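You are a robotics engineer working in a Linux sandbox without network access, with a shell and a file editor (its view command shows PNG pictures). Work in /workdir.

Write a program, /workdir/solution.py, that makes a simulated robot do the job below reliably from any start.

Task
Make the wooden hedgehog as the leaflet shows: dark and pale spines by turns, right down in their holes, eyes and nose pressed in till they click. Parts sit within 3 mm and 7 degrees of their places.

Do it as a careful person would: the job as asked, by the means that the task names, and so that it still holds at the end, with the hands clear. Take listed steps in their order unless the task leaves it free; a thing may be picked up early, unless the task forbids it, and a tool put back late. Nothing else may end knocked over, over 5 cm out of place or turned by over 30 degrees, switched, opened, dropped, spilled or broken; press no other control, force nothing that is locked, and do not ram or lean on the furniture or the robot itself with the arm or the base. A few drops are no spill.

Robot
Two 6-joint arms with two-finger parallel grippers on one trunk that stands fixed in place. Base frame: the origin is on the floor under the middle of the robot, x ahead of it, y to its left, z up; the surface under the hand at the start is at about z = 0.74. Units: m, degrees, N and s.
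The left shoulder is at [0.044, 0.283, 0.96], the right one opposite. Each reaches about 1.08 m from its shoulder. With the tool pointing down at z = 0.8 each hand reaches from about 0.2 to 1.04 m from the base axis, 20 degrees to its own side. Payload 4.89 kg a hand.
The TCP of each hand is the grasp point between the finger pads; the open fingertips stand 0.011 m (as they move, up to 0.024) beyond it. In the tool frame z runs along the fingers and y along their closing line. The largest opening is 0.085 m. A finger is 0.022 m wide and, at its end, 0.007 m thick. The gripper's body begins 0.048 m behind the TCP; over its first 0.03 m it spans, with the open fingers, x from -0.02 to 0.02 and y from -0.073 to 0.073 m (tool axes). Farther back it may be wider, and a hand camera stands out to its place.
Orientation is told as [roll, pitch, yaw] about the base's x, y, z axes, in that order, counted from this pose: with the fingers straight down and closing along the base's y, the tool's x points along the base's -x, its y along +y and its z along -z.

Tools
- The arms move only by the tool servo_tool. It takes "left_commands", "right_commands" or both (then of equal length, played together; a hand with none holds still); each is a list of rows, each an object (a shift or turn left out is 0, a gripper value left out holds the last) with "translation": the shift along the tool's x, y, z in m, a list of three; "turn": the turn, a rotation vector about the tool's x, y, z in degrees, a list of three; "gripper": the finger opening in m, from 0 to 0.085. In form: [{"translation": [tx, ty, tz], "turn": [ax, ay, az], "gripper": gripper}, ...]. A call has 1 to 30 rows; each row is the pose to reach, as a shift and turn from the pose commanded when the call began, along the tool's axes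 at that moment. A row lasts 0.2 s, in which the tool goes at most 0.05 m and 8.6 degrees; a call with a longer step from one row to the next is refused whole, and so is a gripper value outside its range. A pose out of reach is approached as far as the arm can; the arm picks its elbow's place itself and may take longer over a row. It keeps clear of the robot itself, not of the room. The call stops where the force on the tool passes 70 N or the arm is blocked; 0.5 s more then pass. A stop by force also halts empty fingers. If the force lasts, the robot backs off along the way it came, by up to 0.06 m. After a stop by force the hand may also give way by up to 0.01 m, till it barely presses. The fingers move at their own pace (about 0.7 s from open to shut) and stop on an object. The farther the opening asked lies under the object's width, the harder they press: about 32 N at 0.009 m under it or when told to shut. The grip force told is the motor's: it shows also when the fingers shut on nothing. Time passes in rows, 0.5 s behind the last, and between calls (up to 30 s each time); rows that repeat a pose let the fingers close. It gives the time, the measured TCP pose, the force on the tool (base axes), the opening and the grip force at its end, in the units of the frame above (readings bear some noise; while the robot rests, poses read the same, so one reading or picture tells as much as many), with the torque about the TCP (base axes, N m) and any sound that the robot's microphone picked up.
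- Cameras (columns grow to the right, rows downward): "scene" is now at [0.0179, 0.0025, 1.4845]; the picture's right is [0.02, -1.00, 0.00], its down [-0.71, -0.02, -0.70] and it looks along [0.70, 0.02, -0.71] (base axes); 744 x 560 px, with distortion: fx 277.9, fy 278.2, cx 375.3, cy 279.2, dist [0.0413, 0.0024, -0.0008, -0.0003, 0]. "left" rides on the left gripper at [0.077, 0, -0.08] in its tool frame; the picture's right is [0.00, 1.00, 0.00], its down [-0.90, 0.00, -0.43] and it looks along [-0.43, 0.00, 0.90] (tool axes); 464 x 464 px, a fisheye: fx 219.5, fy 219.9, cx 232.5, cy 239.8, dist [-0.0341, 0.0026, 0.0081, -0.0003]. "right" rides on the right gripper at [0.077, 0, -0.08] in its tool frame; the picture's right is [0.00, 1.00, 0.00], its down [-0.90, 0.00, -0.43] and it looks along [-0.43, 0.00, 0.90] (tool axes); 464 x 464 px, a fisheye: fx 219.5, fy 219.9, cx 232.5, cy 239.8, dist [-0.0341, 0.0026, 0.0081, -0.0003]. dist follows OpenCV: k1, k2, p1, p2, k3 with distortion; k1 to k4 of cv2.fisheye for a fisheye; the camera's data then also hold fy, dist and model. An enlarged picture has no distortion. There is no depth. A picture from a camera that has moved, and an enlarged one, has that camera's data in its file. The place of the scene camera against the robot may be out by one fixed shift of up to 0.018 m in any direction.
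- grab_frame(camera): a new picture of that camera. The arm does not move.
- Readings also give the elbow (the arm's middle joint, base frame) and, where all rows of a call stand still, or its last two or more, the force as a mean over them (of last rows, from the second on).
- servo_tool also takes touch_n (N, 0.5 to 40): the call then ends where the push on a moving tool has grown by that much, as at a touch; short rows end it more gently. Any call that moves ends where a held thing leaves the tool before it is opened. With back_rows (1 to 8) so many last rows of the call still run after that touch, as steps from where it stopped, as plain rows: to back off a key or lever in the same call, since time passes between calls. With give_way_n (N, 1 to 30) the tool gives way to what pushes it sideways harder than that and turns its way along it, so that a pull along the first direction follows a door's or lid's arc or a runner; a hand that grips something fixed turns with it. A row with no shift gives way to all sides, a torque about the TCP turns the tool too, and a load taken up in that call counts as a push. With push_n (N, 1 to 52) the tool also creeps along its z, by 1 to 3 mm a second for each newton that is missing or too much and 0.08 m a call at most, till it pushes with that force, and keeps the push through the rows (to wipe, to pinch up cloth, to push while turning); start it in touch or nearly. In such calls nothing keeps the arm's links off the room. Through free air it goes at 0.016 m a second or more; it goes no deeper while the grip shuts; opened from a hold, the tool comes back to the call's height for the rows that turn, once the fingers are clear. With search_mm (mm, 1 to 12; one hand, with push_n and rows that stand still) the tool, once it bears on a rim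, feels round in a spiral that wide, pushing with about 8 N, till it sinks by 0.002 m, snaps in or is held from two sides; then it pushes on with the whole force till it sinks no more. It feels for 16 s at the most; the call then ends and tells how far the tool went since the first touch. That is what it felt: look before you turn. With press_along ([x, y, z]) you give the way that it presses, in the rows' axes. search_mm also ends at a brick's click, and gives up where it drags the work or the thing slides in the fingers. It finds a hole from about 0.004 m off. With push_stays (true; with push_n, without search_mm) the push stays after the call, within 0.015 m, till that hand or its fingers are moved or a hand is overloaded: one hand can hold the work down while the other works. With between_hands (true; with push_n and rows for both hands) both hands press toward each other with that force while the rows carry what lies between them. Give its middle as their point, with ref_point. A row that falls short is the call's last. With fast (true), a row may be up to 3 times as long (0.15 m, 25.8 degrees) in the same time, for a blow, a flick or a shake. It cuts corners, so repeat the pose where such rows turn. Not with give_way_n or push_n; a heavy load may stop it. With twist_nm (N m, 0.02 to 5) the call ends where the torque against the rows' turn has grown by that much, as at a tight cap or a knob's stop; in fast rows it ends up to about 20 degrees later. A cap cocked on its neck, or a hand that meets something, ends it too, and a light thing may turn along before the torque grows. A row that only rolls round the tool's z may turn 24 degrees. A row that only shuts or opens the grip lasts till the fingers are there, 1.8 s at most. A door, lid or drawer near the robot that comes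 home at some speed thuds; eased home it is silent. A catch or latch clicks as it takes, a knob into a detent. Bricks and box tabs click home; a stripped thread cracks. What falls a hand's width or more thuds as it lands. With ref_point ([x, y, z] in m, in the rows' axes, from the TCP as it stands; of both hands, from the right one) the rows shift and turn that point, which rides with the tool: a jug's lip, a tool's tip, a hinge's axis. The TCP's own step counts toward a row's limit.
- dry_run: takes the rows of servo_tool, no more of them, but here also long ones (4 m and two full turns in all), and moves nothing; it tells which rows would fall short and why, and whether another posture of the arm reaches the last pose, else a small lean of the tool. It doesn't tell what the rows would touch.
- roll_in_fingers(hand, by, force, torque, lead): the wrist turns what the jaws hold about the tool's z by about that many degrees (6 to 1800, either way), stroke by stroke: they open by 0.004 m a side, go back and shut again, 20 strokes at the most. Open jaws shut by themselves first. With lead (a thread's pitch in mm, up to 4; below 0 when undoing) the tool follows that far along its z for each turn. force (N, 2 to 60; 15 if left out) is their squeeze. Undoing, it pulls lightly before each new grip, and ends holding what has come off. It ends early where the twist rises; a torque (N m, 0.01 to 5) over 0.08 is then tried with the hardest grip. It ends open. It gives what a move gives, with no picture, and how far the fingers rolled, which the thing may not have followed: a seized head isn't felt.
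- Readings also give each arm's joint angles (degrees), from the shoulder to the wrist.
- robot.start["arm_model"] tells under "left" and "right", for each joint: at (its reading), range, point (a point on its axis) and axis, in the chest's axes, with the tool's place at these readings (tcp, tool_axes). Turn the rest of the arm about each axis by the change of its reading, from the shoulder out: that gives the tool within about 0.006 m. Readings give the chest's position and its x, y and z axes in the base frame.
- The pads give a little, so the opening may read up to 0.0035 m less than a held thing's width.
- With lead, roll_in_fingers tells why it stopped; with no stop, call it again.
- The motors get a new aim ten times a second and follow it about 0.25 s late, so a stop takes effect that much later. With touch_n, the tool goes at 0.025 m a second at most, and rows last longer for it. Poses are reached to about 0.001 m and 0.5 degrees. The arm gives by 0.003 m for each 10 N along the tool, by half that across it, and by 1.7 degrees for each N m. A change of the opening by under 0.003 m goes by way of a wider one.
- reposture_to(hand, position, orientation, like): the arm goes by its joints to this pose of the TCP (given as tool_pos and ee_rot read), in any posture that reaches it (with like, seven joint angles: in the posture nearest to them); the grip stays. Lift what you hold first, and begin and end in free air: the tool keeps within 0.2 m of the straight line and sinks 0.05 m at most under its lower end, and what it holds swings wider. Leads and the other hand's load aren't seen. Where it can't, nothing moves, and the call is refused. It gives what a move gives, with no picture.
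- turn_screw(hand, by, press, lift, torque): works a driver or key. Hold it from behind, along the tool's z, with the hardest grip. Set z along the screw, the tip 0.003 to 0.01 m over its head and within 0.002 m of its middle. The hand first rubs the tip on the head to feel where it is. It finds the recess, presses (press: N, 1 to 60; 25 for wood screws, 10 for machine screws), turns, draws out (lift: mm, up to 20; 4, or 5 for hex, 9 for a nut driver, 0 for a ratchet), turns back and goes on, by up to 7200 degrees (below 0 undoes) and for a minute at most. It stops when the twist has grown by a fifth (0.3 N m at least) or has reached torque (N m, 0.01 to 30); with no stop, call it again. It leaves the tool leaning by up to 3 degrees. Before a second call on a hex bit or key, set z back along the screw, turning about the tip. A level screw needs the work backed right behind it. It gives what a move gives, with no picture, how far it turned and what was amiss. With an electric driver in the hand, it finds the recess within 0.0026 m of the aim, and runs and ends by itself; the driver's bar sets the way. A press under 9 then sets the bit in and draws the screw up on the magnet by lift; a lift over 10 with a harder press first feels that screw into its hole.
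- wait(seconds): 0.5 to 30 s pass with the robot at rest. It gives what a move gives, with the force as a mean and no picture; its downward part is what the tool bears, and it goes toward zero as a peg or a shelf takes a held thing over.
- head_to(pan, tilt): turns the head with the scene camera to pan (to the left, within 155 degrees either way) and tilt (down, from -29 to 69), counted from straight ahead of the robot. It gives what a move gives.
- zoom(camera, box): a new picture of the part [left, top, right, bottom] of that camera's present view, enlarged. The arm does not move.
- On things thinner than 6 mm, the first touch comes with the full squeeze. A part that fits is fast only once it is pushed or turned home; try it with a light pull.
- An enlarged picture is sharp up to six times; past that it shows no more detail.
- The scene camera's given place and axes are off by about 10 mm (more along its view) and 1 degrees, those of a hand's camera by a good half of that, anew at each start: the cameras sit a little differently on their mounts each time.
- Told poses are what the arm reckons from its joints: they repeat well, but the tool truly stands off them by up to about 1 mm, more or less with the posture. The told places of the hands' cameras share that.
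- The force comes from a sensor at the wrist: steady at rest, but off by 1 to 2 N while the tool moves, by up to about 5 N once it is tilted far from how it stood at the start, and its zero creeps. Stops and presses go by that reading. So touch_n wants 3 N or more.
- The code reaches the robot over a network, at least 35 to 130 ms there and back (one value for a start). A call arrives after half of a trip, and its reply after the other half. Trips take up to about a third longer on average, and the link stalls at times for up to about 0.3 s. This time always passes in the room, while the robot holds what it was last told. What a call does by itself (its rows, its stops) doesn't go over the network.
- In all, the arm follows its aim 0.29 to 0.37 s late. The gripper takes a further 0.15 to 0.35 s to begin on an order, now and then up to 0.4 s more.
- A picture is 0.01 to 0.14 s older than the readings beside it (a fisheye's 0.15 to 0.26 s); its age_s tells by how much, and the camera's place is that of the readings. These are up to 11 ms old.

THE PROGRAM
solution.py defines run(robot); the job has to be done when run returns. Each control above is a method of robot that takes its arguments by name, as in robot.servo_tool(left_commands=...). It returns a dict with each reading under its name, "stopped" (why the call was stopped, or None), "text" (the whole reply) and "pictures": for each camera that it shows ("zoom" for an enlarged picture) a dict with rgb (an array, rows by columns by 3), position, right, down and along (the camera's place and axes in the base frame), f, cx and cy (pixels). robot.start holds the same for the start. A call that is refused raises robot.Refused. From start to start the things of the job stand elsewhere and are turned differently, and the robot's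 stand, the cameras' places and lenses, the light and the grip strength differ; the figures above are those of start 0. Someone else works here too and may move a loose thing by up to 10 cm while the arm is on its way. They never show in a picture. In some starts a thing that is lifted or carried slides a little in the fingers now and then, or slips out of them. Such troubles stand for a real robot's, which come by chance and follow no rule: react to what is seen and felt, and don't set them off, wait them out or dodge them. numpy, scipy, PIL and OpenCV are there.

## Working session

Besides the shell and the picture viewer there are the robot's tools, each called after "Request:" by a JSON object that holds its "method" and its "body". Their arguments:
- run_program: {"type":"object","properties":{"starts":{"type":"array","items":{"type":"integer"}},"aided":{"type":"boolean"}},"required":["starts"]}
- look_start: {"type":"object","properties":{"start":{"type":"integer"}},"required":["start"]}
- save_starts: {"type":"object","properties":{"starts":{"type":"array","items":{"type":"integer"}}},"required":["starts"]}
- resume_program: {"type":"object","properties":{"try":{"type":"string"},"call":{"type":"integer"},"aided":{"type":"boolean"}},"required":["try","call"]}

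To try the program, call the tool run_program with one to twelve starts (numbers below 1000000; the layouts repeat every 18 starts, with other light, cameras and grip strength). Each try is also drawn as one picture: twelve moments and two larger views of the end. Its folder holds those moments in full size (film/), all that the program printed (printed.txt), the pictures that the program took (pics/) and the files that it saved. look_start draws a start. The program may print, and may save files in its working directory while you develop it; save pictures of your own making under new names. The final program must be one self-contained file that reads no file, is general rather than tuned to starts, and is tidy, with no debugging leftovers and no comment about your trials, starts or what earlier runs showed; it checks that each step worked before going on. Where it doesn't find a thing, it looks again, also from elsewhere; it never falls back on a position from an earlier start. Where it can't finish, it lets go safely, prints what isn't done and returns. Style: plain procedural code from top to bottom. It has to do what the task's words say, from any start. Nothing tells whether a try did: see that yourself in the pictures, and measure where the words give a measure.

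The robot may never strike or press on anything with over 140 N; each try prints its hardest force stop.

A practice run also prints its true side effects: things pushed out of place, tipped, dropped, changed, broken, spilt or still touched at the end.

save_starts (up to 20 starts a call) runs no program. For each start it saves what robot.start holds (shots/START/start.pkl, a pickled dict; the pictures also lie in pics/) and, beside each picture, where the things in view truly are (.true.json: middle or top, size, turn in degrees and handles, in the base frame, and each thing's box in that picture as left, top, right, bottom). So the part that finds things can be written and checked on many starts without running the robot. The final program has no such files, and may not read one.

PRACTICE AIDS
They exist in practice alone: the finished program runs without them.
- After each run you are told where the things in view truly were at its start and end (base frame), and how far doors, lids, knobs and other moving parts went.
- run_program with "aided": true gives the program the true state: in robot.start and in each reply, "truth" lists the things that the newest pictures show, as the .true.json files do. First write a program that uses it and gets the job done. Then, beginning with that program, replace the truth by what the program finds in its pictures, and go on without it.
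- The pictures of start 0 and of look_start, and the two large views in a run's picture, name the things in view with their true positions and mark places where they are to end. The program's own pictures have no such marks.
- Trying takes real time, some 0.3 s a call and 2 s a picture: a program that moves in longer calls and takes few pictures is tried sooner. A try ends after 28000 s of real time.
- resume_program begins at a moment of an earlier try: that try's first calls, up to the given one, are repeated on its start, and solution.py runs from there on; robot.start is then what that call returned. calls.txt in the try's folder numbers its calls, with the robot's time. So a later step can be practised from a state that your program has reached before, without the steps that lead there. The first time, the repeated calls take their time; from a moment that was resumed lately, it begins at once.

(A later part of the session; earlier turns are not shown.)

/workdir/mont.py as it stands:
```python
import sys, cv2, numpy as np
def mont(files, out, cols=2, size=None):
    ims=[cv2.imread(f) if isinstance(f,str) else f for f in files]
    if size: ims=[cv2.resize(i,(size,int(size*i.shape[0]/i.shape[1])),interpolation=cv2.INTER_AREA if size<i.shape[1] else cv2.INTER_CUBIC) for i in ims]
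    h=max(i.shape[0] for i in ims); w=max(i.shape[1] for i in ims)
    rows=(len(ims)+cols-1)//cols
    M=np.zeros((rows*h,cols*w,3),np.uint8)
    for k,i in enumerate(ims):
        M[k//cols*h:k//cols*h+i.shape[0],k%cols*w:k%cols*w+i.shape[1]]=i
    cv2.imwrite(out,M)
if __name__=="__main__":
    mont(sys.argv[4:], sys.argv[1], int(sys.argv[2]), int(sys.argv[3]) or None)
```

```bash
cd /workdir && cat src/6_find.py
```

```text
# ---------------------------------------------------------------- finding things

def wide_views(hand):
    """Views of the table from high up, from one place after another."""
    for x, y in SURVEY_SPOTS:
        yield look_at(hand, np.array([x, y * SIDE[hand], 0]), 290, 400)


def on_plane(view, pixel, height):
    place, direction = ray_through(view, pixel)
    return place + direction * (height - place[2]) / direction[2]


def view_middle(view):
    return on_plane(view, np.array(view.clear.shape) / 2, 0)


def search_body(view, centre, span):
    """The body's pose, if the view shows it anywhere within a span of that point."""
    rough, score = search_on_mat(view, body_cloud(), 0.7, centre, span, range(0, 360, 15))
    if score < 0.25:
        return None
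    known = view.hand in world.calibrated
    sight = camera_of(view)[0] - placed(rough, [10, 0, 20])
    for height in (0,) if known else (0, -14, 14, -28, 28):
        body, quality, _ = fit_body([view], rough + np.r_[sight * height / sight[2], 0], 3, 0.7 if known else 6)
        if quality > 0.7:
            return body
    return None


def find_body(hand):
    """Looks for the body where it was, then all over the table; tells whether it was found."""
    wide = wide_views(hand)
    while True:
        if world.body is not None:
            view = look_at(hand, placed(world.body, [5, 0, 30]), 130, 300)
            body = search_body(view, world.body, 90)
            if body is not None:
                world.body = body
                return True
        view = next(wide, None)
        if view is None:
            return False
        rough, score = search_on_mat(view, body_cloud(), 0.7, view_middle(view), 270, range(0, 360, 15))
        if score > 0.3:
            world.body = rough


def calibrate(hand):
    """Finds how the hand's camera truly sits, and the mat's height, from views of the body."""
    views, seen = [], []
    for distance, yaw, pitch, bearing in CALIBRATION_VIEWS:
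        views.append(look_at(hand, placed(world.body, [5, 0, 45]), 100, distance, yaw * SIDE[hand], pitch, bearing))
        body = search_body(views[-1], world.body, 54)
        if body is None:
            return False
        seen.append(project(views[-1], placed(body, [rim for _, rim, _, _ in STEPS])))

    def misfit(unknown):
        rims = placed(unknown[:4], [rim for _, rim, _, _ in STEPS])
        gaps = [(project(view, rims, unknown[4:]) - pixels).ravel() for view, pixels in zip(views, seen)]
        return np.concatenate(gaps + [unknown[4:] / [10, 10, 10, 1, 1, 1]])

    solved = least_squares(misfit, np.r_[world.body, np.zeros(6)])
    if solved.fun.std() > 2.5:
        return False
    camera = world.camera[hand]
    camera.error = camera.error + solved.x[4:]
    body, quality, nudge = fit_body(views, solved.x[:4], 1, 3, np.diag([3, 3, 3, 0.5, 0.5, 0.5]))
    camera.error = camera.error + nudge
    world.origin[hand] = world.origin[hand] + UP * body[2]
    world.body = body * [1, 1, 0, 1]
    return quality > 0.7


def find_rack(hand, wide):
    """Notes the rack on a hand's side and the spines in it; tells whether there was one."""
    rough, score = search_on_mat(wide, rack_cloud(), 0.42, view_middle(wide), 150, (-12, 0, 12))
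    if score < 0.4:
        return False
    view = look_at(hand, rough[:3] + UP * RACK_HEIGHT, 110, 280)
    ways = ways_to_move(np.diag([3, 3, 0.5]), [UP * 2])
    motion, pieces = fit_shape([view], [(placed(rough, rack_cloud()), FROM_WOOD_TO_MAT)], rough[:3], ways,
                               (6, 2, 1), blockers_for(hand))
    if share_on_edges(pieces) < 0.5:
        return False
    rack = rough + [motion[0], motion[1], 0, motion[5]]
    board = np.median(look_up(view.light, project(view, rack_balls(rack)[:, :3])))
    feet = placed(rack, RACK_SLOTS)
    stems = project(view, feet[:, None] + np.arange(25, 70, 3)[:, None] * UP)
    kind = "dark" if np.median(look_up(view.light, stems)) < board - 0.65 else "pale"
    world.racks.append(rack)
    world.parts += [make_part(kind, foot, UP) for foot in feet]
    return True


def disc(radius):
    return cv2.getStructuringElement(cv2.MORPH_ELLIPSE, (2 * round(radius) + 1,) * 2)


def map_table(views):
    """Notes the mat's bounds, and the leaflet and other things on it that must not be touched."""
    xs, ys = MAP_XS, MAP_YS
    cells = grid(xs, ys, [0]).reshape(len(xs), len(ys), 3)
    seen, mat, paper = np.zeros((3, len(xs), len(ys)), np.uint8)
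    own = [placed(world.body, body_cloud())] + [placed(rack, rack_cloud()) for rack in world.racks]
    own += [part_shape(part)[1][0] for part in world.parts]
    for view in views:
        clear = view.clear.copy()
        for cloud in own:
            cv2.fillConvexPoly(clear, cv2.convexHull(project(view, cloud).astype(np.int32)), 0)
        clear, warmth, light = (look_up(image, project(view, cells))
                                for image in (cv2.erode(clear, disc(3)), view.warmth, view.light))
        green = clear & (warmth < 0.11)
        seen |= clear
        mat |= green
        paper |= clear & ~green & (warmth < 0.33) & (light > np.median(light[green > 0]))
    mat = cv2.morphologyEx(mat, cv2.MORPH_OPEN, disc(1))
    world.mat_from = np.array([xs[mat.sum(1) > 25][0], ys[mat.sum(0) > 15][0]])
    world.mat_to = np.array([xs[-1], ys[mat.sum(0) > 15][-1]])
    stuff = seen & ~mat & (room_on_mat(cells) > 6)
    stuff = cv2.morphologyEx(stuff, cv2.MORPH_OPEN, disc(3))
    paper = cv2.morphologyEx(cv2.morphologyEx(paper, cv2.MORPH_OPEN, disc(1)), cv2.MORPH_CLOSE, disc(14))
    inward = cv2.distanceTransform(1 - mat, cv2.DIST_L2, 3) * MAP_PITCH
    cells[..., 2] = np.where(cv2.dilate(paper, disc(4)), np.minimum(1.3 * inward, CLUTTER_HEIGHT), CLUTTER_HEIGHT)
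    keep = stuff - cv2.erode(stuff, disc(1))
    keep[::3, ::3] = 1
    world.clutter = balls(cells[(keep & stuff & (inward < 80)) > 0], 4.0)
    world.foreign = stuff


def map_cell(points):
    return (points[..., 1::-1] - [MAP_YS[0], MAP_XS[0]]) / MAP_PITCH


def room_on_mat(points):
    """How far points lie within the mat's edges."""
    return np.minimum(points[..., :2] - world.mat_from, world.mat_to - points[..., :2]).min(-1)


def spot_beads(view, kind):
    """The pixels where a view seems to show such a bead, the likeliest first."""
    radius = RADIUS[kind] * pixels_per_mm(view, view_middle(view) + 14 * UP)
    if kind == "nose":
        likely = np.clip((view.warmth - 0.6) / 0.3, 0, 1)
    else:
        around = cv2.morphologyEx(view.light, cv2.MORPH_CLOSE, np.ones((int(4 * radius),) * 2))
        likely = np.clip([(around - view.light) / 0.35, (view.warmth - 0.04) / 0.08, (0.47 - view.warmth) / 0.12], 0, 1).prod(0)
    inner, middle, outer = (cv2.filter2D(np.where(view.clear, likely, 0.5).astype(np.float32), -1, disc(k * radius).astype(np.float32))
                            for k in (0.85, 1.2, 1.7))
    score = inner / disc(0.85 * radius).sum() - 1.5 * (outer - middle) / (disc(1.7 * radius).sum() - disc(1.2 * radius).sum())
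    return peaks(score * view.clear, 2 * radius, 0.3)


def peaks(score, apart, least):
    found = []
    score = score.astype(np.float32)
    while score.max() > least and len(found) < 12:
        found.append(cv2.minMaxLoc(score)[3])
        cv2.circle(score, found[-1], int(apart), 0, -1)
    return [np.array(pixel, float) for pixel in found]


def look_aslant(hand, point, radius):
    """A view of a point from a side where nothing stands in front of it."""
    things = obstacles()
    towards = things[:, :3] - point

    def open_sight(yaw):
        along = towards @ turn(UP * yaw) @ unit([-1, 0, 1.7])
        gap = np.sqrt(length(towards) ** 2 - along ** 2 + 1e-6) - things[:, 3]
        return min(gap[along > 8].min(initial=12), 12) - abs(yaw) / 60

    yaw = max((0, -45, 45, -90, 90), key=open_sight)
    return look_at(hand, point, radius, 220, yaw, pitch=-10, bearing=20)


def crossing(rays):
    """The point nearest to some rays."""
    across = [np.eye(3) - np.outer(direction, direction) for _, direction in rays]
    return np.linalg.solve(sum(across), sum(a @ place for a, (place, _) in zip(across, rays)))


def part_around(kind, middle, axis):
    return make_part(kind, middle - unit(axis) * THICKEST_AT[kind], axis)


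def inspect_bead(hand, kind, near):
    """Looks closely at what seemed to be a bead; gives its place, or None if it is none."""
    views, rays = [], []
    for aslant in (False, True):
        view = look_aslant(hand, near, 35) if aslant else look_at(hand, near, 35, 210, pitch=12, bearing=15)
        spots = spot_beads(view, kind)
        if not spots:
            return None
        pixel = min(spots[:2], key=lambda spot: length(spot - project(view, near)))
        near = on_plane(view, pixel, near[2])
        views.append(view)
        rays.append(ray_through(view, pixel))
    middle = crossing(rays)
    blockers = np.concatenate([blockers_for(hand)] + [rack_balls(rack) + [0, 0, -3, 3] for rack in world.racks])
    bead, quality = fit_ball(views, part_around(kind, middle, UP), np.diag([1.5, 1.5, 3]), blockers)
    middle = middle_of(bead)
    if quality < 0.65 or not 2 < middle[2] < 70:
        return None
    if abs(middle[2] - THICKEST_AT[kind]) < 3.5:
        return part_around(kind, np.r_[middle[:2], THICKEST_AT[kind]], UP)
    slope = (RADIUS[kind] - STEM_RADIUS) / THICKEST_AT[kind]
    ways = ways_to_move(np.eye(3) * 0.3, [UP * 8])
    lying, stem, _ = max((fit_part(views, part_around(kind, middle, level + UP * slope), ways, 2, blockers)
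                          for level in ring(UP, 24)), key=lambda fit: fit[1])
    return lying if middle[2] < RADIUS[kind] + 4 or stem > 0.7 else bead


def nearer_hand(point):
    return "left" if point[1] > 0 else "right"


def worth_a_look(wide, pixel):
    """Whether one of the kit's loose parts, not yet known, could be at that pixel."""
    near = on_plane(wide, pixel, 10)
    known = world.parts + [seated_part(step, world.body) for step in world.filled]
    if any(length(project(wide, middle_of(part)) - pixel) < 8 * pixels_per_mm(wide, near) for part in known):
        return False
    kit = np.array([pose[:2] for pose in world.racks + [world.body]])
    return room_on_mat(near) > -15 and length(kit - near[:2]).min() < 280 and not look_up(world.foreign, map_cell(near))


def find_beads(kind, wide, wanted):
    """Notes beads that a wide view shows, till so many are known."""
    for pixel in spot_beads(wide, kind)[:6]:
        known = [part for part in world.parts if part.kind == kind]
        if len(known) < wanted and worth_a_look(wide, pixel):
            near = on_plane(wide, pixel, 10)
            bead = inspect_bead(nearer_hand(near), kind, near)
            known += [seated_part(step, world.body) for step in world.filled]
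            if bead and all(length(middle_of(bead) - middle_of(part)) > 8 for part in known):
                world.parts.append(bead)


def survey():
    """Finds the body, the racks and the beads; tells whether the work can begin."""
    wide = {}
    for hand in HANDS:
        if not any(find_body(hand) and calibrate(hand) for _ in range(3)):
            return False
        world.calibrated.add(hand)
        wide[hand] = next((view for view in wide_views(hand) if find_rack(hand, view)), None)
        if wide[hand] is None:
            return False
    map_table(wide.values())
    for kind, count, hands in (("nose", 1, HANDS[::-1]), ("eye", 2, HANDS)):
        for hand in hands:
            find_beads(kind, wide[hand], count)
    return True


def begin(robot):
    world.__dict__.update(
        robot=robot, reading=robot.start, clicks=0, origin={hand: UP * TABLE_HEIGHT for hand in HANDS},
        held=dict.fromkeys(HANDS), calibrated=set(), body=None, filled=[], racks=[], parts=[],
        clutter=np.zeros((0, 4)))
    world.camera = {hand: read_mount(hand) for hand in HANDS}
```

```bash
cd /workdir && cat src/7_hand.py src/8_body.py src/9_run.py
```

```text
# ---------------------------------------------------------------- handling parts

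def force_on(hand):
    return np.array(world.reading[hand + "_ft_force"])


def forget(part):
    world.parts = [other for other in world.parts if other is not part]


def still_holds(hand):
    """Whether the fingers still have their part; notes the loss if not."""
    if world.held[hand] and opening_of(hand) < 4.5:
        world.held[hand] = None
    return world.held[hand] is not None


def second_look(hand, part):
    """A part's place as seen from just above it, or None if it is not there."""
    view = take_view(hand, middle_of(part) + part.axis * (10 if part.kind in SPINES else 0), 45 if part.kind in SPINES else 20)
    blockers = blockers_for(hand, skip_part=part)
    if part.kind not in SPINES:
        found, quality = fit_ball([view], part, np.eye(3)[:2] * 1.5, blockers)
    elif is_lying(part):
        found, _, quality = fit_part([view], part, ways_to_move(np.eye(3)[:2] * 1.5, [UP * 2]), 4, blockers)
    else:
        ways = ways_to_move(np.eye(3)[:2] * 0.8, np.eye(3)[:2] * 2.5)
        found, _, quality = fit_part([view], part, ways, 5, blockers, pivot=part.foot + 8 * part.axis)
    return found if quality > 0.45 else None


def pick_up(plan):
    """Takes up the plan's part; tells whether the hand holds it."""
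    hand, part, kind = plan.hand, plan.part, plan.part.kind
    out = way_out(part)
    reach = plan.axes @ middle_of(plan.grasp)
    hover = 62 if kind in SPINES and not is_lying(part) else 30
    if travel(hand, middle_of(part) - reach + out * hover, plan.axes, opening=pick_opening(kind)):
        return False
    found = second_look(hand, part)
    forget(part)
    if found is None:
        return False
    tcp = middle_of(found) - reach
    if move(hand, [(tcp + out * (hover - 6), plan.axes), (tcp, plan.axes)], step=5, touch=6):
        shift(hand, out * hover)
        world.parts.append(found)
        return False
    set_fingers(hand, 0)
    if abs(opening_of(hand) - 2 * RADIUS[kind]) > 2:
        set_fingers(hand, pick_opening(kind))
        shift(hand, out * hover)
        return False
    held = in_tool(found, *tool_pose(hand))
    axis = held.axis * [1, 0, 1] if kind in SPINES else held.axis
    world.held[hand] = part_around(kind, middle_of(held) * [1, 0, 1], axis)
    tcp, axes = tool_pose(hand)
    move(hand, [(tcp + out * rise, axes) for rise in (3, 9, 18, 30, CLEAR_RISE[kind] + 8)], step=25)
    return still_holds(hand)


def look_at_load(hand):
    """Measures how the part lies in the fingers now; tells whether it could be made out."""
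    tcp, axes = tool_pose(hand)
    part = in_room(world.held[hand], tcp, axes)
    x, y, z = axes.T
    nothing = np.zeros((0, 4))
    if part.kind in SPINES:
        view = take_view(hand, part.foot + part.axis * 44, 40)
        ways = ways_to_move([x * 1.0, y * 0.5, part.axis * 2.5], [np.cross(y, part.axis) * 1.5, y * 2.5])
    else:
        view = take_view(hand, middle_of(part), 18)
        ways = ways_to_move([x * 0.7, y * 0.5, z * 0.7], [np.cross(y, part.axis) * 3, y * 4])
    found, tenon, head = fit_part([view], part, ways, 4, nothing)
    if max(tenon, head) > 0.4:
        world.held[hand] = in_tool(found, tcp, axes)
    return max(tenon, head) > 0.4


def track_body(hand, centre, radius):
    """Renews the body's pose from where the hand is; tells whether it still lies as it did."""
    view = take_view(hand, centre, radius)
    body, quality, _ = fit_body([view], world.body * [1, 1, 0, 1], 2, 0.5)
    if quality > 0.6:
        world.body = body
    return quality > 0.6


def lined_up(hand, foot, axis):
    """The tool pose, nearest to the present one, that gives the held part this foot and axis."""
    axes = tool_pose(hand)[1]
    axes = swing(axes @ world.held[hand].axis, axis) @ axes
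    return foot - axes @ world.held[hand].foot, axes


def lower_into(hand, rim, axis, depth, to_bottom):
    """Lowers the held part into a hole, feeling its way; tells whether it got that deep."""
    free = force_on(hand)

    def sink(*depths):
        move(hand, [lined_up(hand, rim - axis * d, axis) for d in depths], step=4, touch=14)
        sunk = (rim - in_room(world.held[hand], *tool_pose(hand)).foot) @ axis
        return sunk, (force_on(hand) - free) @ axis

    sunk, push = sink(-12, -3, -1.5, 0, 1.5, 3, 4.5)
    if push > 4:
        return False
    if not to_bottom:
        return True
    for beyond in (2.5, 4.5, 6.5):
        sunk, push = sink(depth + beyond - 3, depth + beyond)
        if push > 4:
            return sunk > depth - 2.5
    return False


def let_go(hand, out):
    kind = world.held[hand].kind
    set_fingers(hand, release_opening(kind))
    world.held[hand] = None
    tcp, axes = tool_pose(hand)
    move(hand, [(tcp + out * rise, axes) for rise in (4, 12, 0.8 * CLEAR_RISE[kind])], step=20)


def insert(hand, step):
    """Puts the held part into a step's hole and lets go; tells whether it did."""
    kind = STEPS[step][0]
    misses = 0
    for _ in range(7):
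        entry = entry_place(step)
        pose = best_pose(hand, world.held[hand], entry, release_opening(kind), obstacles())
        if pose.merit < 0:
            return False
        travel(hand, pose.tcp + entry.axis * CLEAR_RISE[kind], pose.axes)
        if not still_holds(hand):
            return False
        if not track_body(hand, placed(world.body, [0, 0, 30]), 95):
            if not find_body(hand) or not still_holds(hand):
                return False
            continue
        rim, axis = hole_place(step, world.body)
        move(hand, [lined_up(hand, rim + axis * 19, axis)], step=20)
        if not still_holds(hand):
            return False
        if look_at_load(hand) and track_body(hand, rim, 60):
            rim, axis = hole_place(step, world.body)
            aside = np.cross(tool_pose(hand)[1][:, 1], axis) * (0, 0, 1.3, -1.3, 2.5, -2.5, 0)[misses]
            if lower_into(hand, rim + aside, axis, HOLE_DEPTH[kind], kind in SPINES):
                let_go(hand, axis)
                return True
            misses += 1
        shift(hand, axis * ((pose.tcp - tool_pose(hand)[0]) @ axis + CLEAR_RISE[kind]), step=15)
        if not still_holds(hand):
            return False
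    return False


def standing_out(views, step):
    """How far a step's part stands out of its seat and how far it leans; None if it is not in its hole."""
    seat = seated_part(step, world.body)
    blockers = blockers_for(views[0].hand, skip_step=step)
    across = ring(seat.axis, 4)[:2]
    if seat.kind in SPINES:
        ways = ways_to_move([*across * 0.3, seat.axis * 3], across * 2.5)
        found, _, quality = fit_part(views, seat, ways, 5, blockers, pivot=seat.foot + 8 * seat.axis)
    else:
        found, quality = fit_ball(views, seat, np.array([*across * 0.2, seat.axis * 2.5]), blockers)
    if quality < 0.4:
        return None
    return (found.foot - seat.foot) @ seat.axis, angle_between(found.axis, seat.axis)


def is_in_hole(hand, step):
    """Looks from where the hand is whether a step's part stands in its hole."""
    view = take_view(hand, middle_of(seated_part(step, world.body)), 55)
    body, quality, _ = fit_body([view], world.body, 1.5, 0.3)
    if quality > 0.6:
        world.body = body
    return standing_out([view], step) is not None


def press_bead(step, hands):
    """Presses a bead down with the shut fingertips; tells whether it clicked."""
    seat = seated_part(step, world.body)
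    things = obstacles(without_step=step)
    choices = [(best_pose(hand, make_grasp(seat.kind, lean, offset, -RADIUS[seat.kind]), seat, 0, things), hand,
                abs(lean) / 5 + abs(offset) / 5 + 3 * hands.index(hand))
               for hand in hands for lean in (0, 10, 20) for offset in (-4, 0, 4)]
    pose, hand, _ = max(choices, key=lambda choice: choice[0].merit - choice[2])
    if pose.merit < 0:
        return False
    clicks = world.clicks
    travel(hand, pose.tcp + UP * 22, pose.axes)
    track_body(hand, middle_of(seat), 70)
    tcp = pose.tcp + seated_part(step, world.body).foot - seat.foot
    set_fingers(hand, 0)
    for beyond in (3, 7):
        move(hand, [(tcp + UP * 8, pose.axes)] + [(tcp + UP * rise, pose.axes) for rise in np.arange(6, -beyond - 0.1, -1.0)],
             step=5, touch=25)
        if world.clicks > clicks:
            break
    shift(hand, UP * 30, step=15)
    return world.clicks > clicks


# ---------------------------------------------------------------- bringing the body within reach
# The body is too wide and smooth for the fingers, so it is led by its nose. It then moves like a
# barrow: along its own length, or round the place where its weight rests.

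RESTING_POINT = np.array([30.0, 0.0, 0.0])
STROKES = {"left": (0, 10), "right": (0, -10), "ahead": (-12, 0), "back": (12, 0)}


def reach_for_holes(body):
    """The least reach that the arms have to spare at the spine holes that are still empty."""
    spare = 100.0
    for step, (kind, *_) in enumerate(STEPS):
        if kind in SPINES and step not in world.filled:
            rim, axis = hole_place(step, body)
            stock = [part.foot for part in world.parts if part.kind == kind] or [rim]
            hand = nearer_hand(stock[0])
            axes = swing(UP, axis) @ tool_axes(-20 * SIDE[hand])
            spare = min(spare, spare_reach(hand, rim + axis * (40 + CLEAR_RISE[kind]), axes))
    return spare


def after_stroke(body, stroke):
    along, about = STROKES[stroke]
    rest = placed(body, RESTING_POINT + [along, 0, 0])
    return np.r_[rest - turn(UP * (body[3] + about)) @ RESTING_POINT, body[3] + about]


def nose_grips():
    """Tool poses that hold the nose from both sides, in the body's axes, each with its room."""
    origin = np.zeros(4)
    nose = middle_of(seated_part(NOSE_STEP, origin))
    choices = grid((0, 180), (-20, -10, 0, 10, 20), (-10, 0, 10), (-7, 7))
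    axes = np.array([turn([roll, pitch, 0]) @ tool_axes(yaw) for yaw, pitch, roll, _ in choices])
    tcp = nose - np.array([a @ [offset, 0, FINGERTIP - 2.5] for a, offset in zip(axes, choices[:, 3])])
    room = clearance(tcp, axes, pick_opening("nose"), body_balls(origin, set(world.filled) - {NOSE_STEP}))
    good = room > min(0.5, room.max() - 0.5)
    return tcp[good], axes[good], room[good]


def grips_at(body, grips):
    return placed(body, grips[0]), turn(UP * body[3]) @ grips[1]


def plan_drag(grips):
    """The cheapest strokes that bring the body to where its holes are easiest to reach."""
    blocked = np.zeros((len(MAP_XS), len(MAP_YS)), np.uint8)
    for ball in surroundings():
        cv2.circle(blocked, tuple(int(v) for v in np.rint(map_cell(ball))), 1, 1, -1)
    cells = grid(MAP_XS, MAP_YS).reshape(*blocked.shape, 2)
    room = np.minimum(cv2.distanceTransform(1 - blocked, cv2.DIST_L2, 5) * MAP_PITCH, room_on_mat(cells) + 15)
    outline = body_extreme(ring(UP, 24))
    outline = np.concatenate([outline, (outline + np.roll(outline, 1, axis=0)) / 2])

    def room_at(body):
        return min(look_up(room, map_cell(placed(body, outline))).min(), 10)

    queue, visited, best = [(0.0, [], world.body)], set(), (-np.inf, [])
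    while queue and len(visited) < 6000:
        cost, strokes, body = heapq.heappop(queue)
        key = (*np.rint(np.r_[placed(body, RESTING_POINT)[:2] / 12, wrap(body[3] - world.body[3]) / 10]), *strokes[-1:])
        if key in visited:
            continue
        visited.add(key)
        spare = reach_for_holes(body)
        if spare > 15:
            return strokes
        best = max(best, (spare - cost / 2, strokes))
        for stroke in STROKES:
            following = after_stroke(body, stroke)
            if (room_at(following) >= room_at(body) - 0.5
                    and max(spare_reach(hand, *grips_at(following, grips)).max() for hand in HANDS) > 25):
                heapq.heappush(queue, (cost + (1 if strokes[-1:] == [stroke] else 7), strokes + [stroke], following))
    return best[1]


def drag_body(strokes, grips):
    """Leads the body through the first of these strokes, as many as one grip allows."""
    count = next((index for index, stroke in enumerate(strokes) if stroke != strokes[0]), len(strokes))
    bodies = [world.body]
    for stroke in strokes[:min(count, 4 if strokes[0] == "back" else 10)]:
        bodies.append(after_stroke(bodies[-1], stroke))
    tcp, axes = map(np.array, zip(*(grips_at(body, grips) for body in bodies)))
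    room = np.array([clearance(*pose, pick_opening("nose"), surroundings()) for pose in zip(tcp, axes)])
    choices = []
    for hand in HANDS:
        spare = spare_reach(hand, tcp + 25 * UP, axes)
        lasting = np.cumprod((spare > 8) & (room > 2), axis=0).sum(0)
        merit = (10 * lasting + np.minimum(spare.min(0), 40) / 20 + np.minimum(grips[2], 2)
                 - angle_between(grips[1][:, :, 2], -UP) / 15 - abs(wrist_yaw(hand, axes)).max(0) / 100)
        choices.append((merit.max(), hand, merit.argmax(), lasting[merit.argmax()]))
    _, hand, grip, lasting = max(choices)
    if lasting < 2:
        return False
    travel(hand, tcp[0, grip] + 28 * UP, axes[0, grip], opening=pick_opening("nose"))
    if not track_body(hand, placed(world.body, [-30, 0, 30]), 70):
        return True
    place, aim = (poses[grip] for poses in grips_at(world.body, grips))
    if not move(hand, [(place + 20 * UP, aim), (place, aim)], step=4, touch=6):
        set_fingers(hand, 0)
        if abs(opening_of(hand) - 2 * RADIUS["nose"]) < 2.5:
            move(hand, list(zip(tcp[1:lasting, grip] + place - tcp[0, grip], axes[1:lasting, grip])), step=5, touch=12)
        set_fingers(hand, pick_opening("nose"))
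    shift(hand, 30 * UP, step=15)
    return True


def bring_within_reach():
    """Slides and turns the body till the arms reach all its holes, looking again after each stroke."""
    grips = nose_grips()
    for _ in range(12):
        strokes = plan_drag(grips) if reach_for_holes(world.body) < -15 else []
        if not strokes or not drag_body(strokes, grips):
            return
        if not find_body(min(HANDS, key=lambda hand: length(tool_pose(hand)[0] - world.body[:3]))):
            return


# ---------------------------------------------------------------- the job

def do_step(step):
    kind = STEPS[step][0]
    for _ in range(2):
        parts = [part for part in world.parts if part.kind == kind]
        plan = choose_plan(parts[:2], entry_place(step))
        if plan and pick_up(plan) and insert(plan.hand, step):
            world.filled.append(step)
            is_in_hole(plan.hand, step)
            return kind in SPINES or press_bead(step, [plan.hand, OTHER[plan.hand]])
        if any(world.held.values()):
            return False
    return False


def run(robot):
    begin(robot)
    if not survey():
        return
    for step in range(len(STEPS)):
        if step == 3:
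            bring_within_reach()
        if not do_step(step):
            break
    for hand in HANDS:
        park(hand)
    find_body("left")
```

```bash
cd /workdir && cat build.sh dev/log.py dev/ed.py dev/off.py dev/show.py; ls dev runs
```

```text
#!/bin/sh
# build.sh [extra files] -> solution.py
cd /workdir && cat src/[0-9]*.py "$@" > solution.py && python3 -m py_compile solution.py

# ======== development logging ========
import pickle, time, traceback, copy, inspect as _insp
np.set_printoptions(precision=1, suppress=True, linewidth=200)
DEV = SimpleNamespace(views=[], truth=None, t0=time.time(), n=0, depth=0)

def _f(v):
    if isinstance(v, SimpleNamespace):
        if hasattr(v, "rgb"): return "v%d" % v.id
        if hasattr(v, "foot"): return "%s%s%s" % (v.kind, _f(middle_of(v)), _f(np.degrees(np.arcsin(v.axis[:2]))))
        return "{" + " ".join("%s=%s" % (k, _f(x)) for k, x in v.__dict__.items()) + "}"
    if isinstance(v, np.ndarray):
        if v.shape == (3, 3): return "R" + _f(Rotation.from_matrix(v @ FINGERS_DOWN).as_euler("xyz", degrees=True))
        return "[" + " ".join("%.1f" % x for x in v) + "]" if v.ndim == 1 and v.size < 13 else "."
    if isinstance(v, (float, np.floating)): return "%.2f" % v
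    if isinstance(v, (list, tuple)): return "(" + ",".join(_f(x) for x in v[:8]) + ")"
    return str(v)[:70]

def say(*a):
    with open("log.txt", "a") as f:
        print("%4.0f" % world.reading["time"], " " * DEV.depth, *[x if isinstance(x, str) else _f(x) for x in a], file=f)

def _trace(name, enter=False):
    if name not in globals(): return
    fn = globals()[name]
    def w(*a, **k):
        if enter: say(">" + name, *a)
        DEV.depth += 1
        try: r = fn(*a, **k)
        finally: DEV.depth -= 1
        say(name, *(() if enter else a), "->", r)
        return r
    globals()[name] = w

def _truth(name, near=None):
    T = [t for t in DEV.truth or [] if name in t["name"]]
    out = [np.r_[np.array(t["centre"]) * 1000 - [0, 0, 740], t.get("yaw", 0), t.get("tilt", 0)] for t in T]
    return out if near is None or not out else min(out, key=lambda o: length(o[:3] - near))

_make_view = make_view
def make_view(hand, picture):
    v = _make_view(hand, picture)
    v.id = len(DEV.views)
    state = copy.deepcopy({k: x for k, x in world.__dict__.items() if k not in ("robot", "reading", "camera", "clutter")})
    state["clutter"] = world.clutter
    state["reading"] = {k: x for k, x in world.reading.items() if k not in ("pictures", "arm_model", "truth")}
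    state["camera"] = {h: SimpleNamespace(error=c.error.copy(), mat_hue=c.mat_hue, place=c.place, axes=c.axes) for h, c in world.camera.items()}
    DEV.views.append(dict(hand=hand, picture=dict(picture), state=state, truth=DEV.truth, dots=[], tag=[f.function for f in _insp.stack()[2:7] if f.function not in ("w", "look_at")][0]))
    return v

_fit_shape = fit_shape
def fit_shape(views, shape, pivot, ways, reaches, blockers, solid=False):
    m, p = _fit_shape(views, shape, pivot, ways, reaches, blockers, solid)
    for v in views:
        dots = []
        for cloud, _ in shape:
            c = moved(cloud, pivot, m)
            dots.append(project(v, contour(project(v, c, m[6:]), c, 6)[0], m[6:]))
        DEV.views[v.id]["dots"].append((np.concatenate(dots).astype(np.float32), share_on_edges(p), pivot))
    return m, p

_NAMES = {"dark": "walnut", "pale": "maple", "eye": "eye", "nose": "nose"}
def _fit_logged(fn):
    def w(views, part, *a, **k):
        r = fn(views, part, *a, **k)
        if _insp.stack()[1].function not in ("<genexpr>", "<listcomp>"):
            c = r[0].foot + r[0].axis * {"eye": 10, "nose": 12.5}.get(part.kind, 38.25)
            t = _truth(_NAMES[part.kind], c)
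            say(fn.__name__, views, r, "by", r[0].foot - part.foot, *(("ERR", c - t[:3], "tilt %.0f/%.0f" % (angle_between(r[0].axis, UP), t[4])) if len(t) else ()))
        return r
    return w
fit_part, fit_ball = _fit_logged(fit_part), _fit_logged(fit_ball)

_fit_body = fit_body
def fit_body(views, *a, **k):
    r = _fit_body(views, *a, **k)
    say("fit_body", views, "->", r[:2], *_truth("body"))
    return r

_move = move
def move(hand, stops, **k):
    r = _move(hand, stops, **k)
    p, R = tool_pose(hand)
    e, a = p - stops[-1][0], length(turn_vector(R.T @ stops[-1][1]))
    extra = [l for l in world.reading["text"].split("\n") if "reach" in l or "heard" in l]
    if r or k.get("touch") or length(e) > 2.5 or extra or DEV.verbose:
        say("move", hand, p, R, "off", e, a, "F", np.array(world.reading[hand + "_ft_force"]), "w", opening_of(hand), (r or "")[:60], " ".join(extra)[:100])
    return r
DEV.verbose = False

_set_fingers = set_fingers
def set_fingers(hand, opening):
    _set_fingers(hand, opening)
    say("fingers", opening, "->", opening_of(hand), "F", np.array(world.reading[hand + "_ft_force"]), world.reading[hand + "_grasp_force"], " ".join(l for l in world.reading["text"].split("\n") if "heard" in l))

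for _n in "calibrate find_rack inspect_bead inspect_spine pick_up insert press_bead relocate drag_body do_step find_part check_work put_in_rack reseat".split(): _trace(_n, True)
for _n in "find_body choose_plan plan_drag look_at_load".split(): _trace(_n)

class _Spy:
    def __init__(self, robot): self._r = robot
    def __getattr__(self, n):
        f = getattr(self._r, n)
        if n != "zoom": return f
        def z(**k):
            r = f(**k); DEV.truth = r.get("truth"); return r
        return z

_run = run
def run(robot):
    try:
        _run(_Spy(robot))
    except Exception:
        print(traceback.format_exc())
    pickle.dump(DEV.views, open("log.pkl", "wb"))
    say("cams", *[world.camera[h].error for h in HANDS], *world.origin.values())
    print("END filled", len(world.filled), "views", len(DEV.views), "robot %.0fs real %.0fs" % (world.reading["time"], time.time() - DEV.t0))
import glob
def sub(old,new,count=1):
    hits=[f for f in glob.glob('/workdir/src/*.py')+['/workdir/dev/log.py'] if old in open(f).read()]
    assert len(hits)==1 and (count==0 or open(hits[0]).read().count(old)==count),(hits,old[:80])
    s=open(hits[0]).read(); open(hits[0],'w').write(s.replace(old,new))
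def func(name,new):
    import re
    hits=[f for f in glob.glob('/workdir/src/*.py') if '\ndef %s('%name in '\n'+open(f).read()]
    assert len(hits)==1,(hits,name)
    s='\n'+open(hits[0]).read(); a=s.index('\ndef %s('%name)+1; b=s.find('\n\n\n',a); b=len(s) if b<0 else b+3
    open(hits[0],'w').write((s[:a]+(new.strip('\n')+'\n\n\n' if new.strip() else '')+s[b:])[1:])
import time,sys,pickle,glob,os
sys.path.insert(0,'/workdir')
from mont import mont
for f in sorted(glob.glob('/workdir/src/[0-9]*.py')): exec(compile(open(f).read(),f,'exec'))
np.set_printoptions(precision=2,suppress=True,linewidth=200)
def reset():
    world.origin={h:UP*740 for h in HANDS}; world.camera={h:SimpleNamespace(error=np.zeros(6),mat_hue=-.2) for h in HANDS}
    world.filled=[];world.parts=[];world.racks=[];world.held={h:None for h in HANDS};world.clutter=np.zeros((0,4))
reset()
def oldview(z):
    world.reading=z['read']; return make_view(z['hand'],z)
def draw(view,shape,col=(0,255,255),im=None,k=1):
    if im is None: im=cv2.resize((view.rgb[:,:,::-1]*(0.6+0.4*view.clear[...,None])).astype(np.uint8),None,fx=k,fy=k,interpolation=cv2.INTER_CUBIC)
    for cloud,_ in shape:
        p,n=contour(project(view,cloud),cloud,5)
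        for u in project(view,p): cv2.circle(im,tuple(int(v*16) for v in (u+.5)*k-.5),10,col,-1,cv2.LINE_AA,4)
    return im
_cache={}
def runlog(run):
    if run not in _cache:
        if len(_cache)>3: _cache.clear()
        _cache[run]=pickle.load(open(sorted(glob.glob('/workdir/runs/%s*/log.pkl'%run))[0],'rb'))
    return _cache[run]
def view(run,i):
    import copy
    z=runlog(run)[i]; world.__dict__.update(copy.deepcopy(z['state']))
    v=make_view(z['hand'],z['picture']); v.id=i; v.truth=z['truth']; return v
def tr(v,name):
    return [np.r_[np.array(t['centre'])*1000-[0,0,740],t.get('yaw',0),t.get('tilt',0)] for t in v.truth or [] if name in t['name']]
def crop(v,p,r,shape=(),size=300):
    c=project(v,p); h=r*pixels_per_mm(v,p); k=size/2/h
    M=np.array([[k,0,size/2-k*c[0]],[0,k,size/2-k*c[1]]])
    im=cv2.warpAffine(v.rgb[:,:,::-1].astype(np.uint8),M,(size,size),flags=cv2.INTER_CUBIC)
    for cloud,_ in shape:
        q,n=contour(project(v,cloud),cloud,5)
        for u in project(v,q): cv2.circle(im,tuple(int(x*16) for x in M@np.r_[u,1]),8,(0,255,255),-1,cv2.LINE_AA,4)
    return im
# show.py RUN SLICE COLS SIZE : montage of logged views with the fitted outlines
import sys,pickle,glob,cv2,numpy as np
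sys.path.insert(0,'/workdir')
from mont import mont
def render(L,i,dots=True):
    z=L[i]; im=z['picture']['rgb'][:,:,::-1].copy()
    D=z['dots']; keep=[]
    for d in sorted(D,key=lambda d:-d[1]):
        if all(np.linalg.norm(d[2]-k[2])>5 for k in keep): keep.append(d)
    if dots:
      for d in keep:
        for u in d[0]:
            if abs(u).max()<2000: cv2.circle(im,tuple(int(v*16) for v in u),6,(0,255,255),-1,cv2.LINE_AA,4)
    cv2.putText(im,'%d %s'%(i,z['tag']),(4,20),0,.7,(255,255,255),2)
    return im
if __name__=='__main__':
    ims=[]
    for r in sys.argv[1].split(','):
      for d in sorted(glob.glob('/workdir/runs/%s*'%r)):
        L=pickle.load(open(d+'/log.pkl','rb'))
        a=sys.argv[2]
        idx=[i for i,z in enumerate(L) if z['tag'] in a.split(',')] if a[0].isalpha() else eval('list(range(len(L)))[%s]'%a) if ':' in a else eval('[%s]'%a)
        ims+=[render(L,i,len(sys.argv)<6) for i in idx]
    mont(ims,'/tmp/m.png',int(sys.argv[3]),int(sys.argv[4]))
dev:
base.py
col.py
cover.py
e1.py
e2.py
e3.py
e4.py
e5.py
e6.py
ed.py
fit1.py
fit2.py
fit3.py
log.py
off.py
ortho.py
show.py

runs:
002_start0
003_start12
004_start12
005_start12
006_start11
006_start12
007_start11
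007_start12
007_start29
007_start30
008_start12
008_start29
009_start10
009_start17
009_start8
009_start9
010_start10
010_start5
010_start6
011_start12
011_start4
012_start4
```

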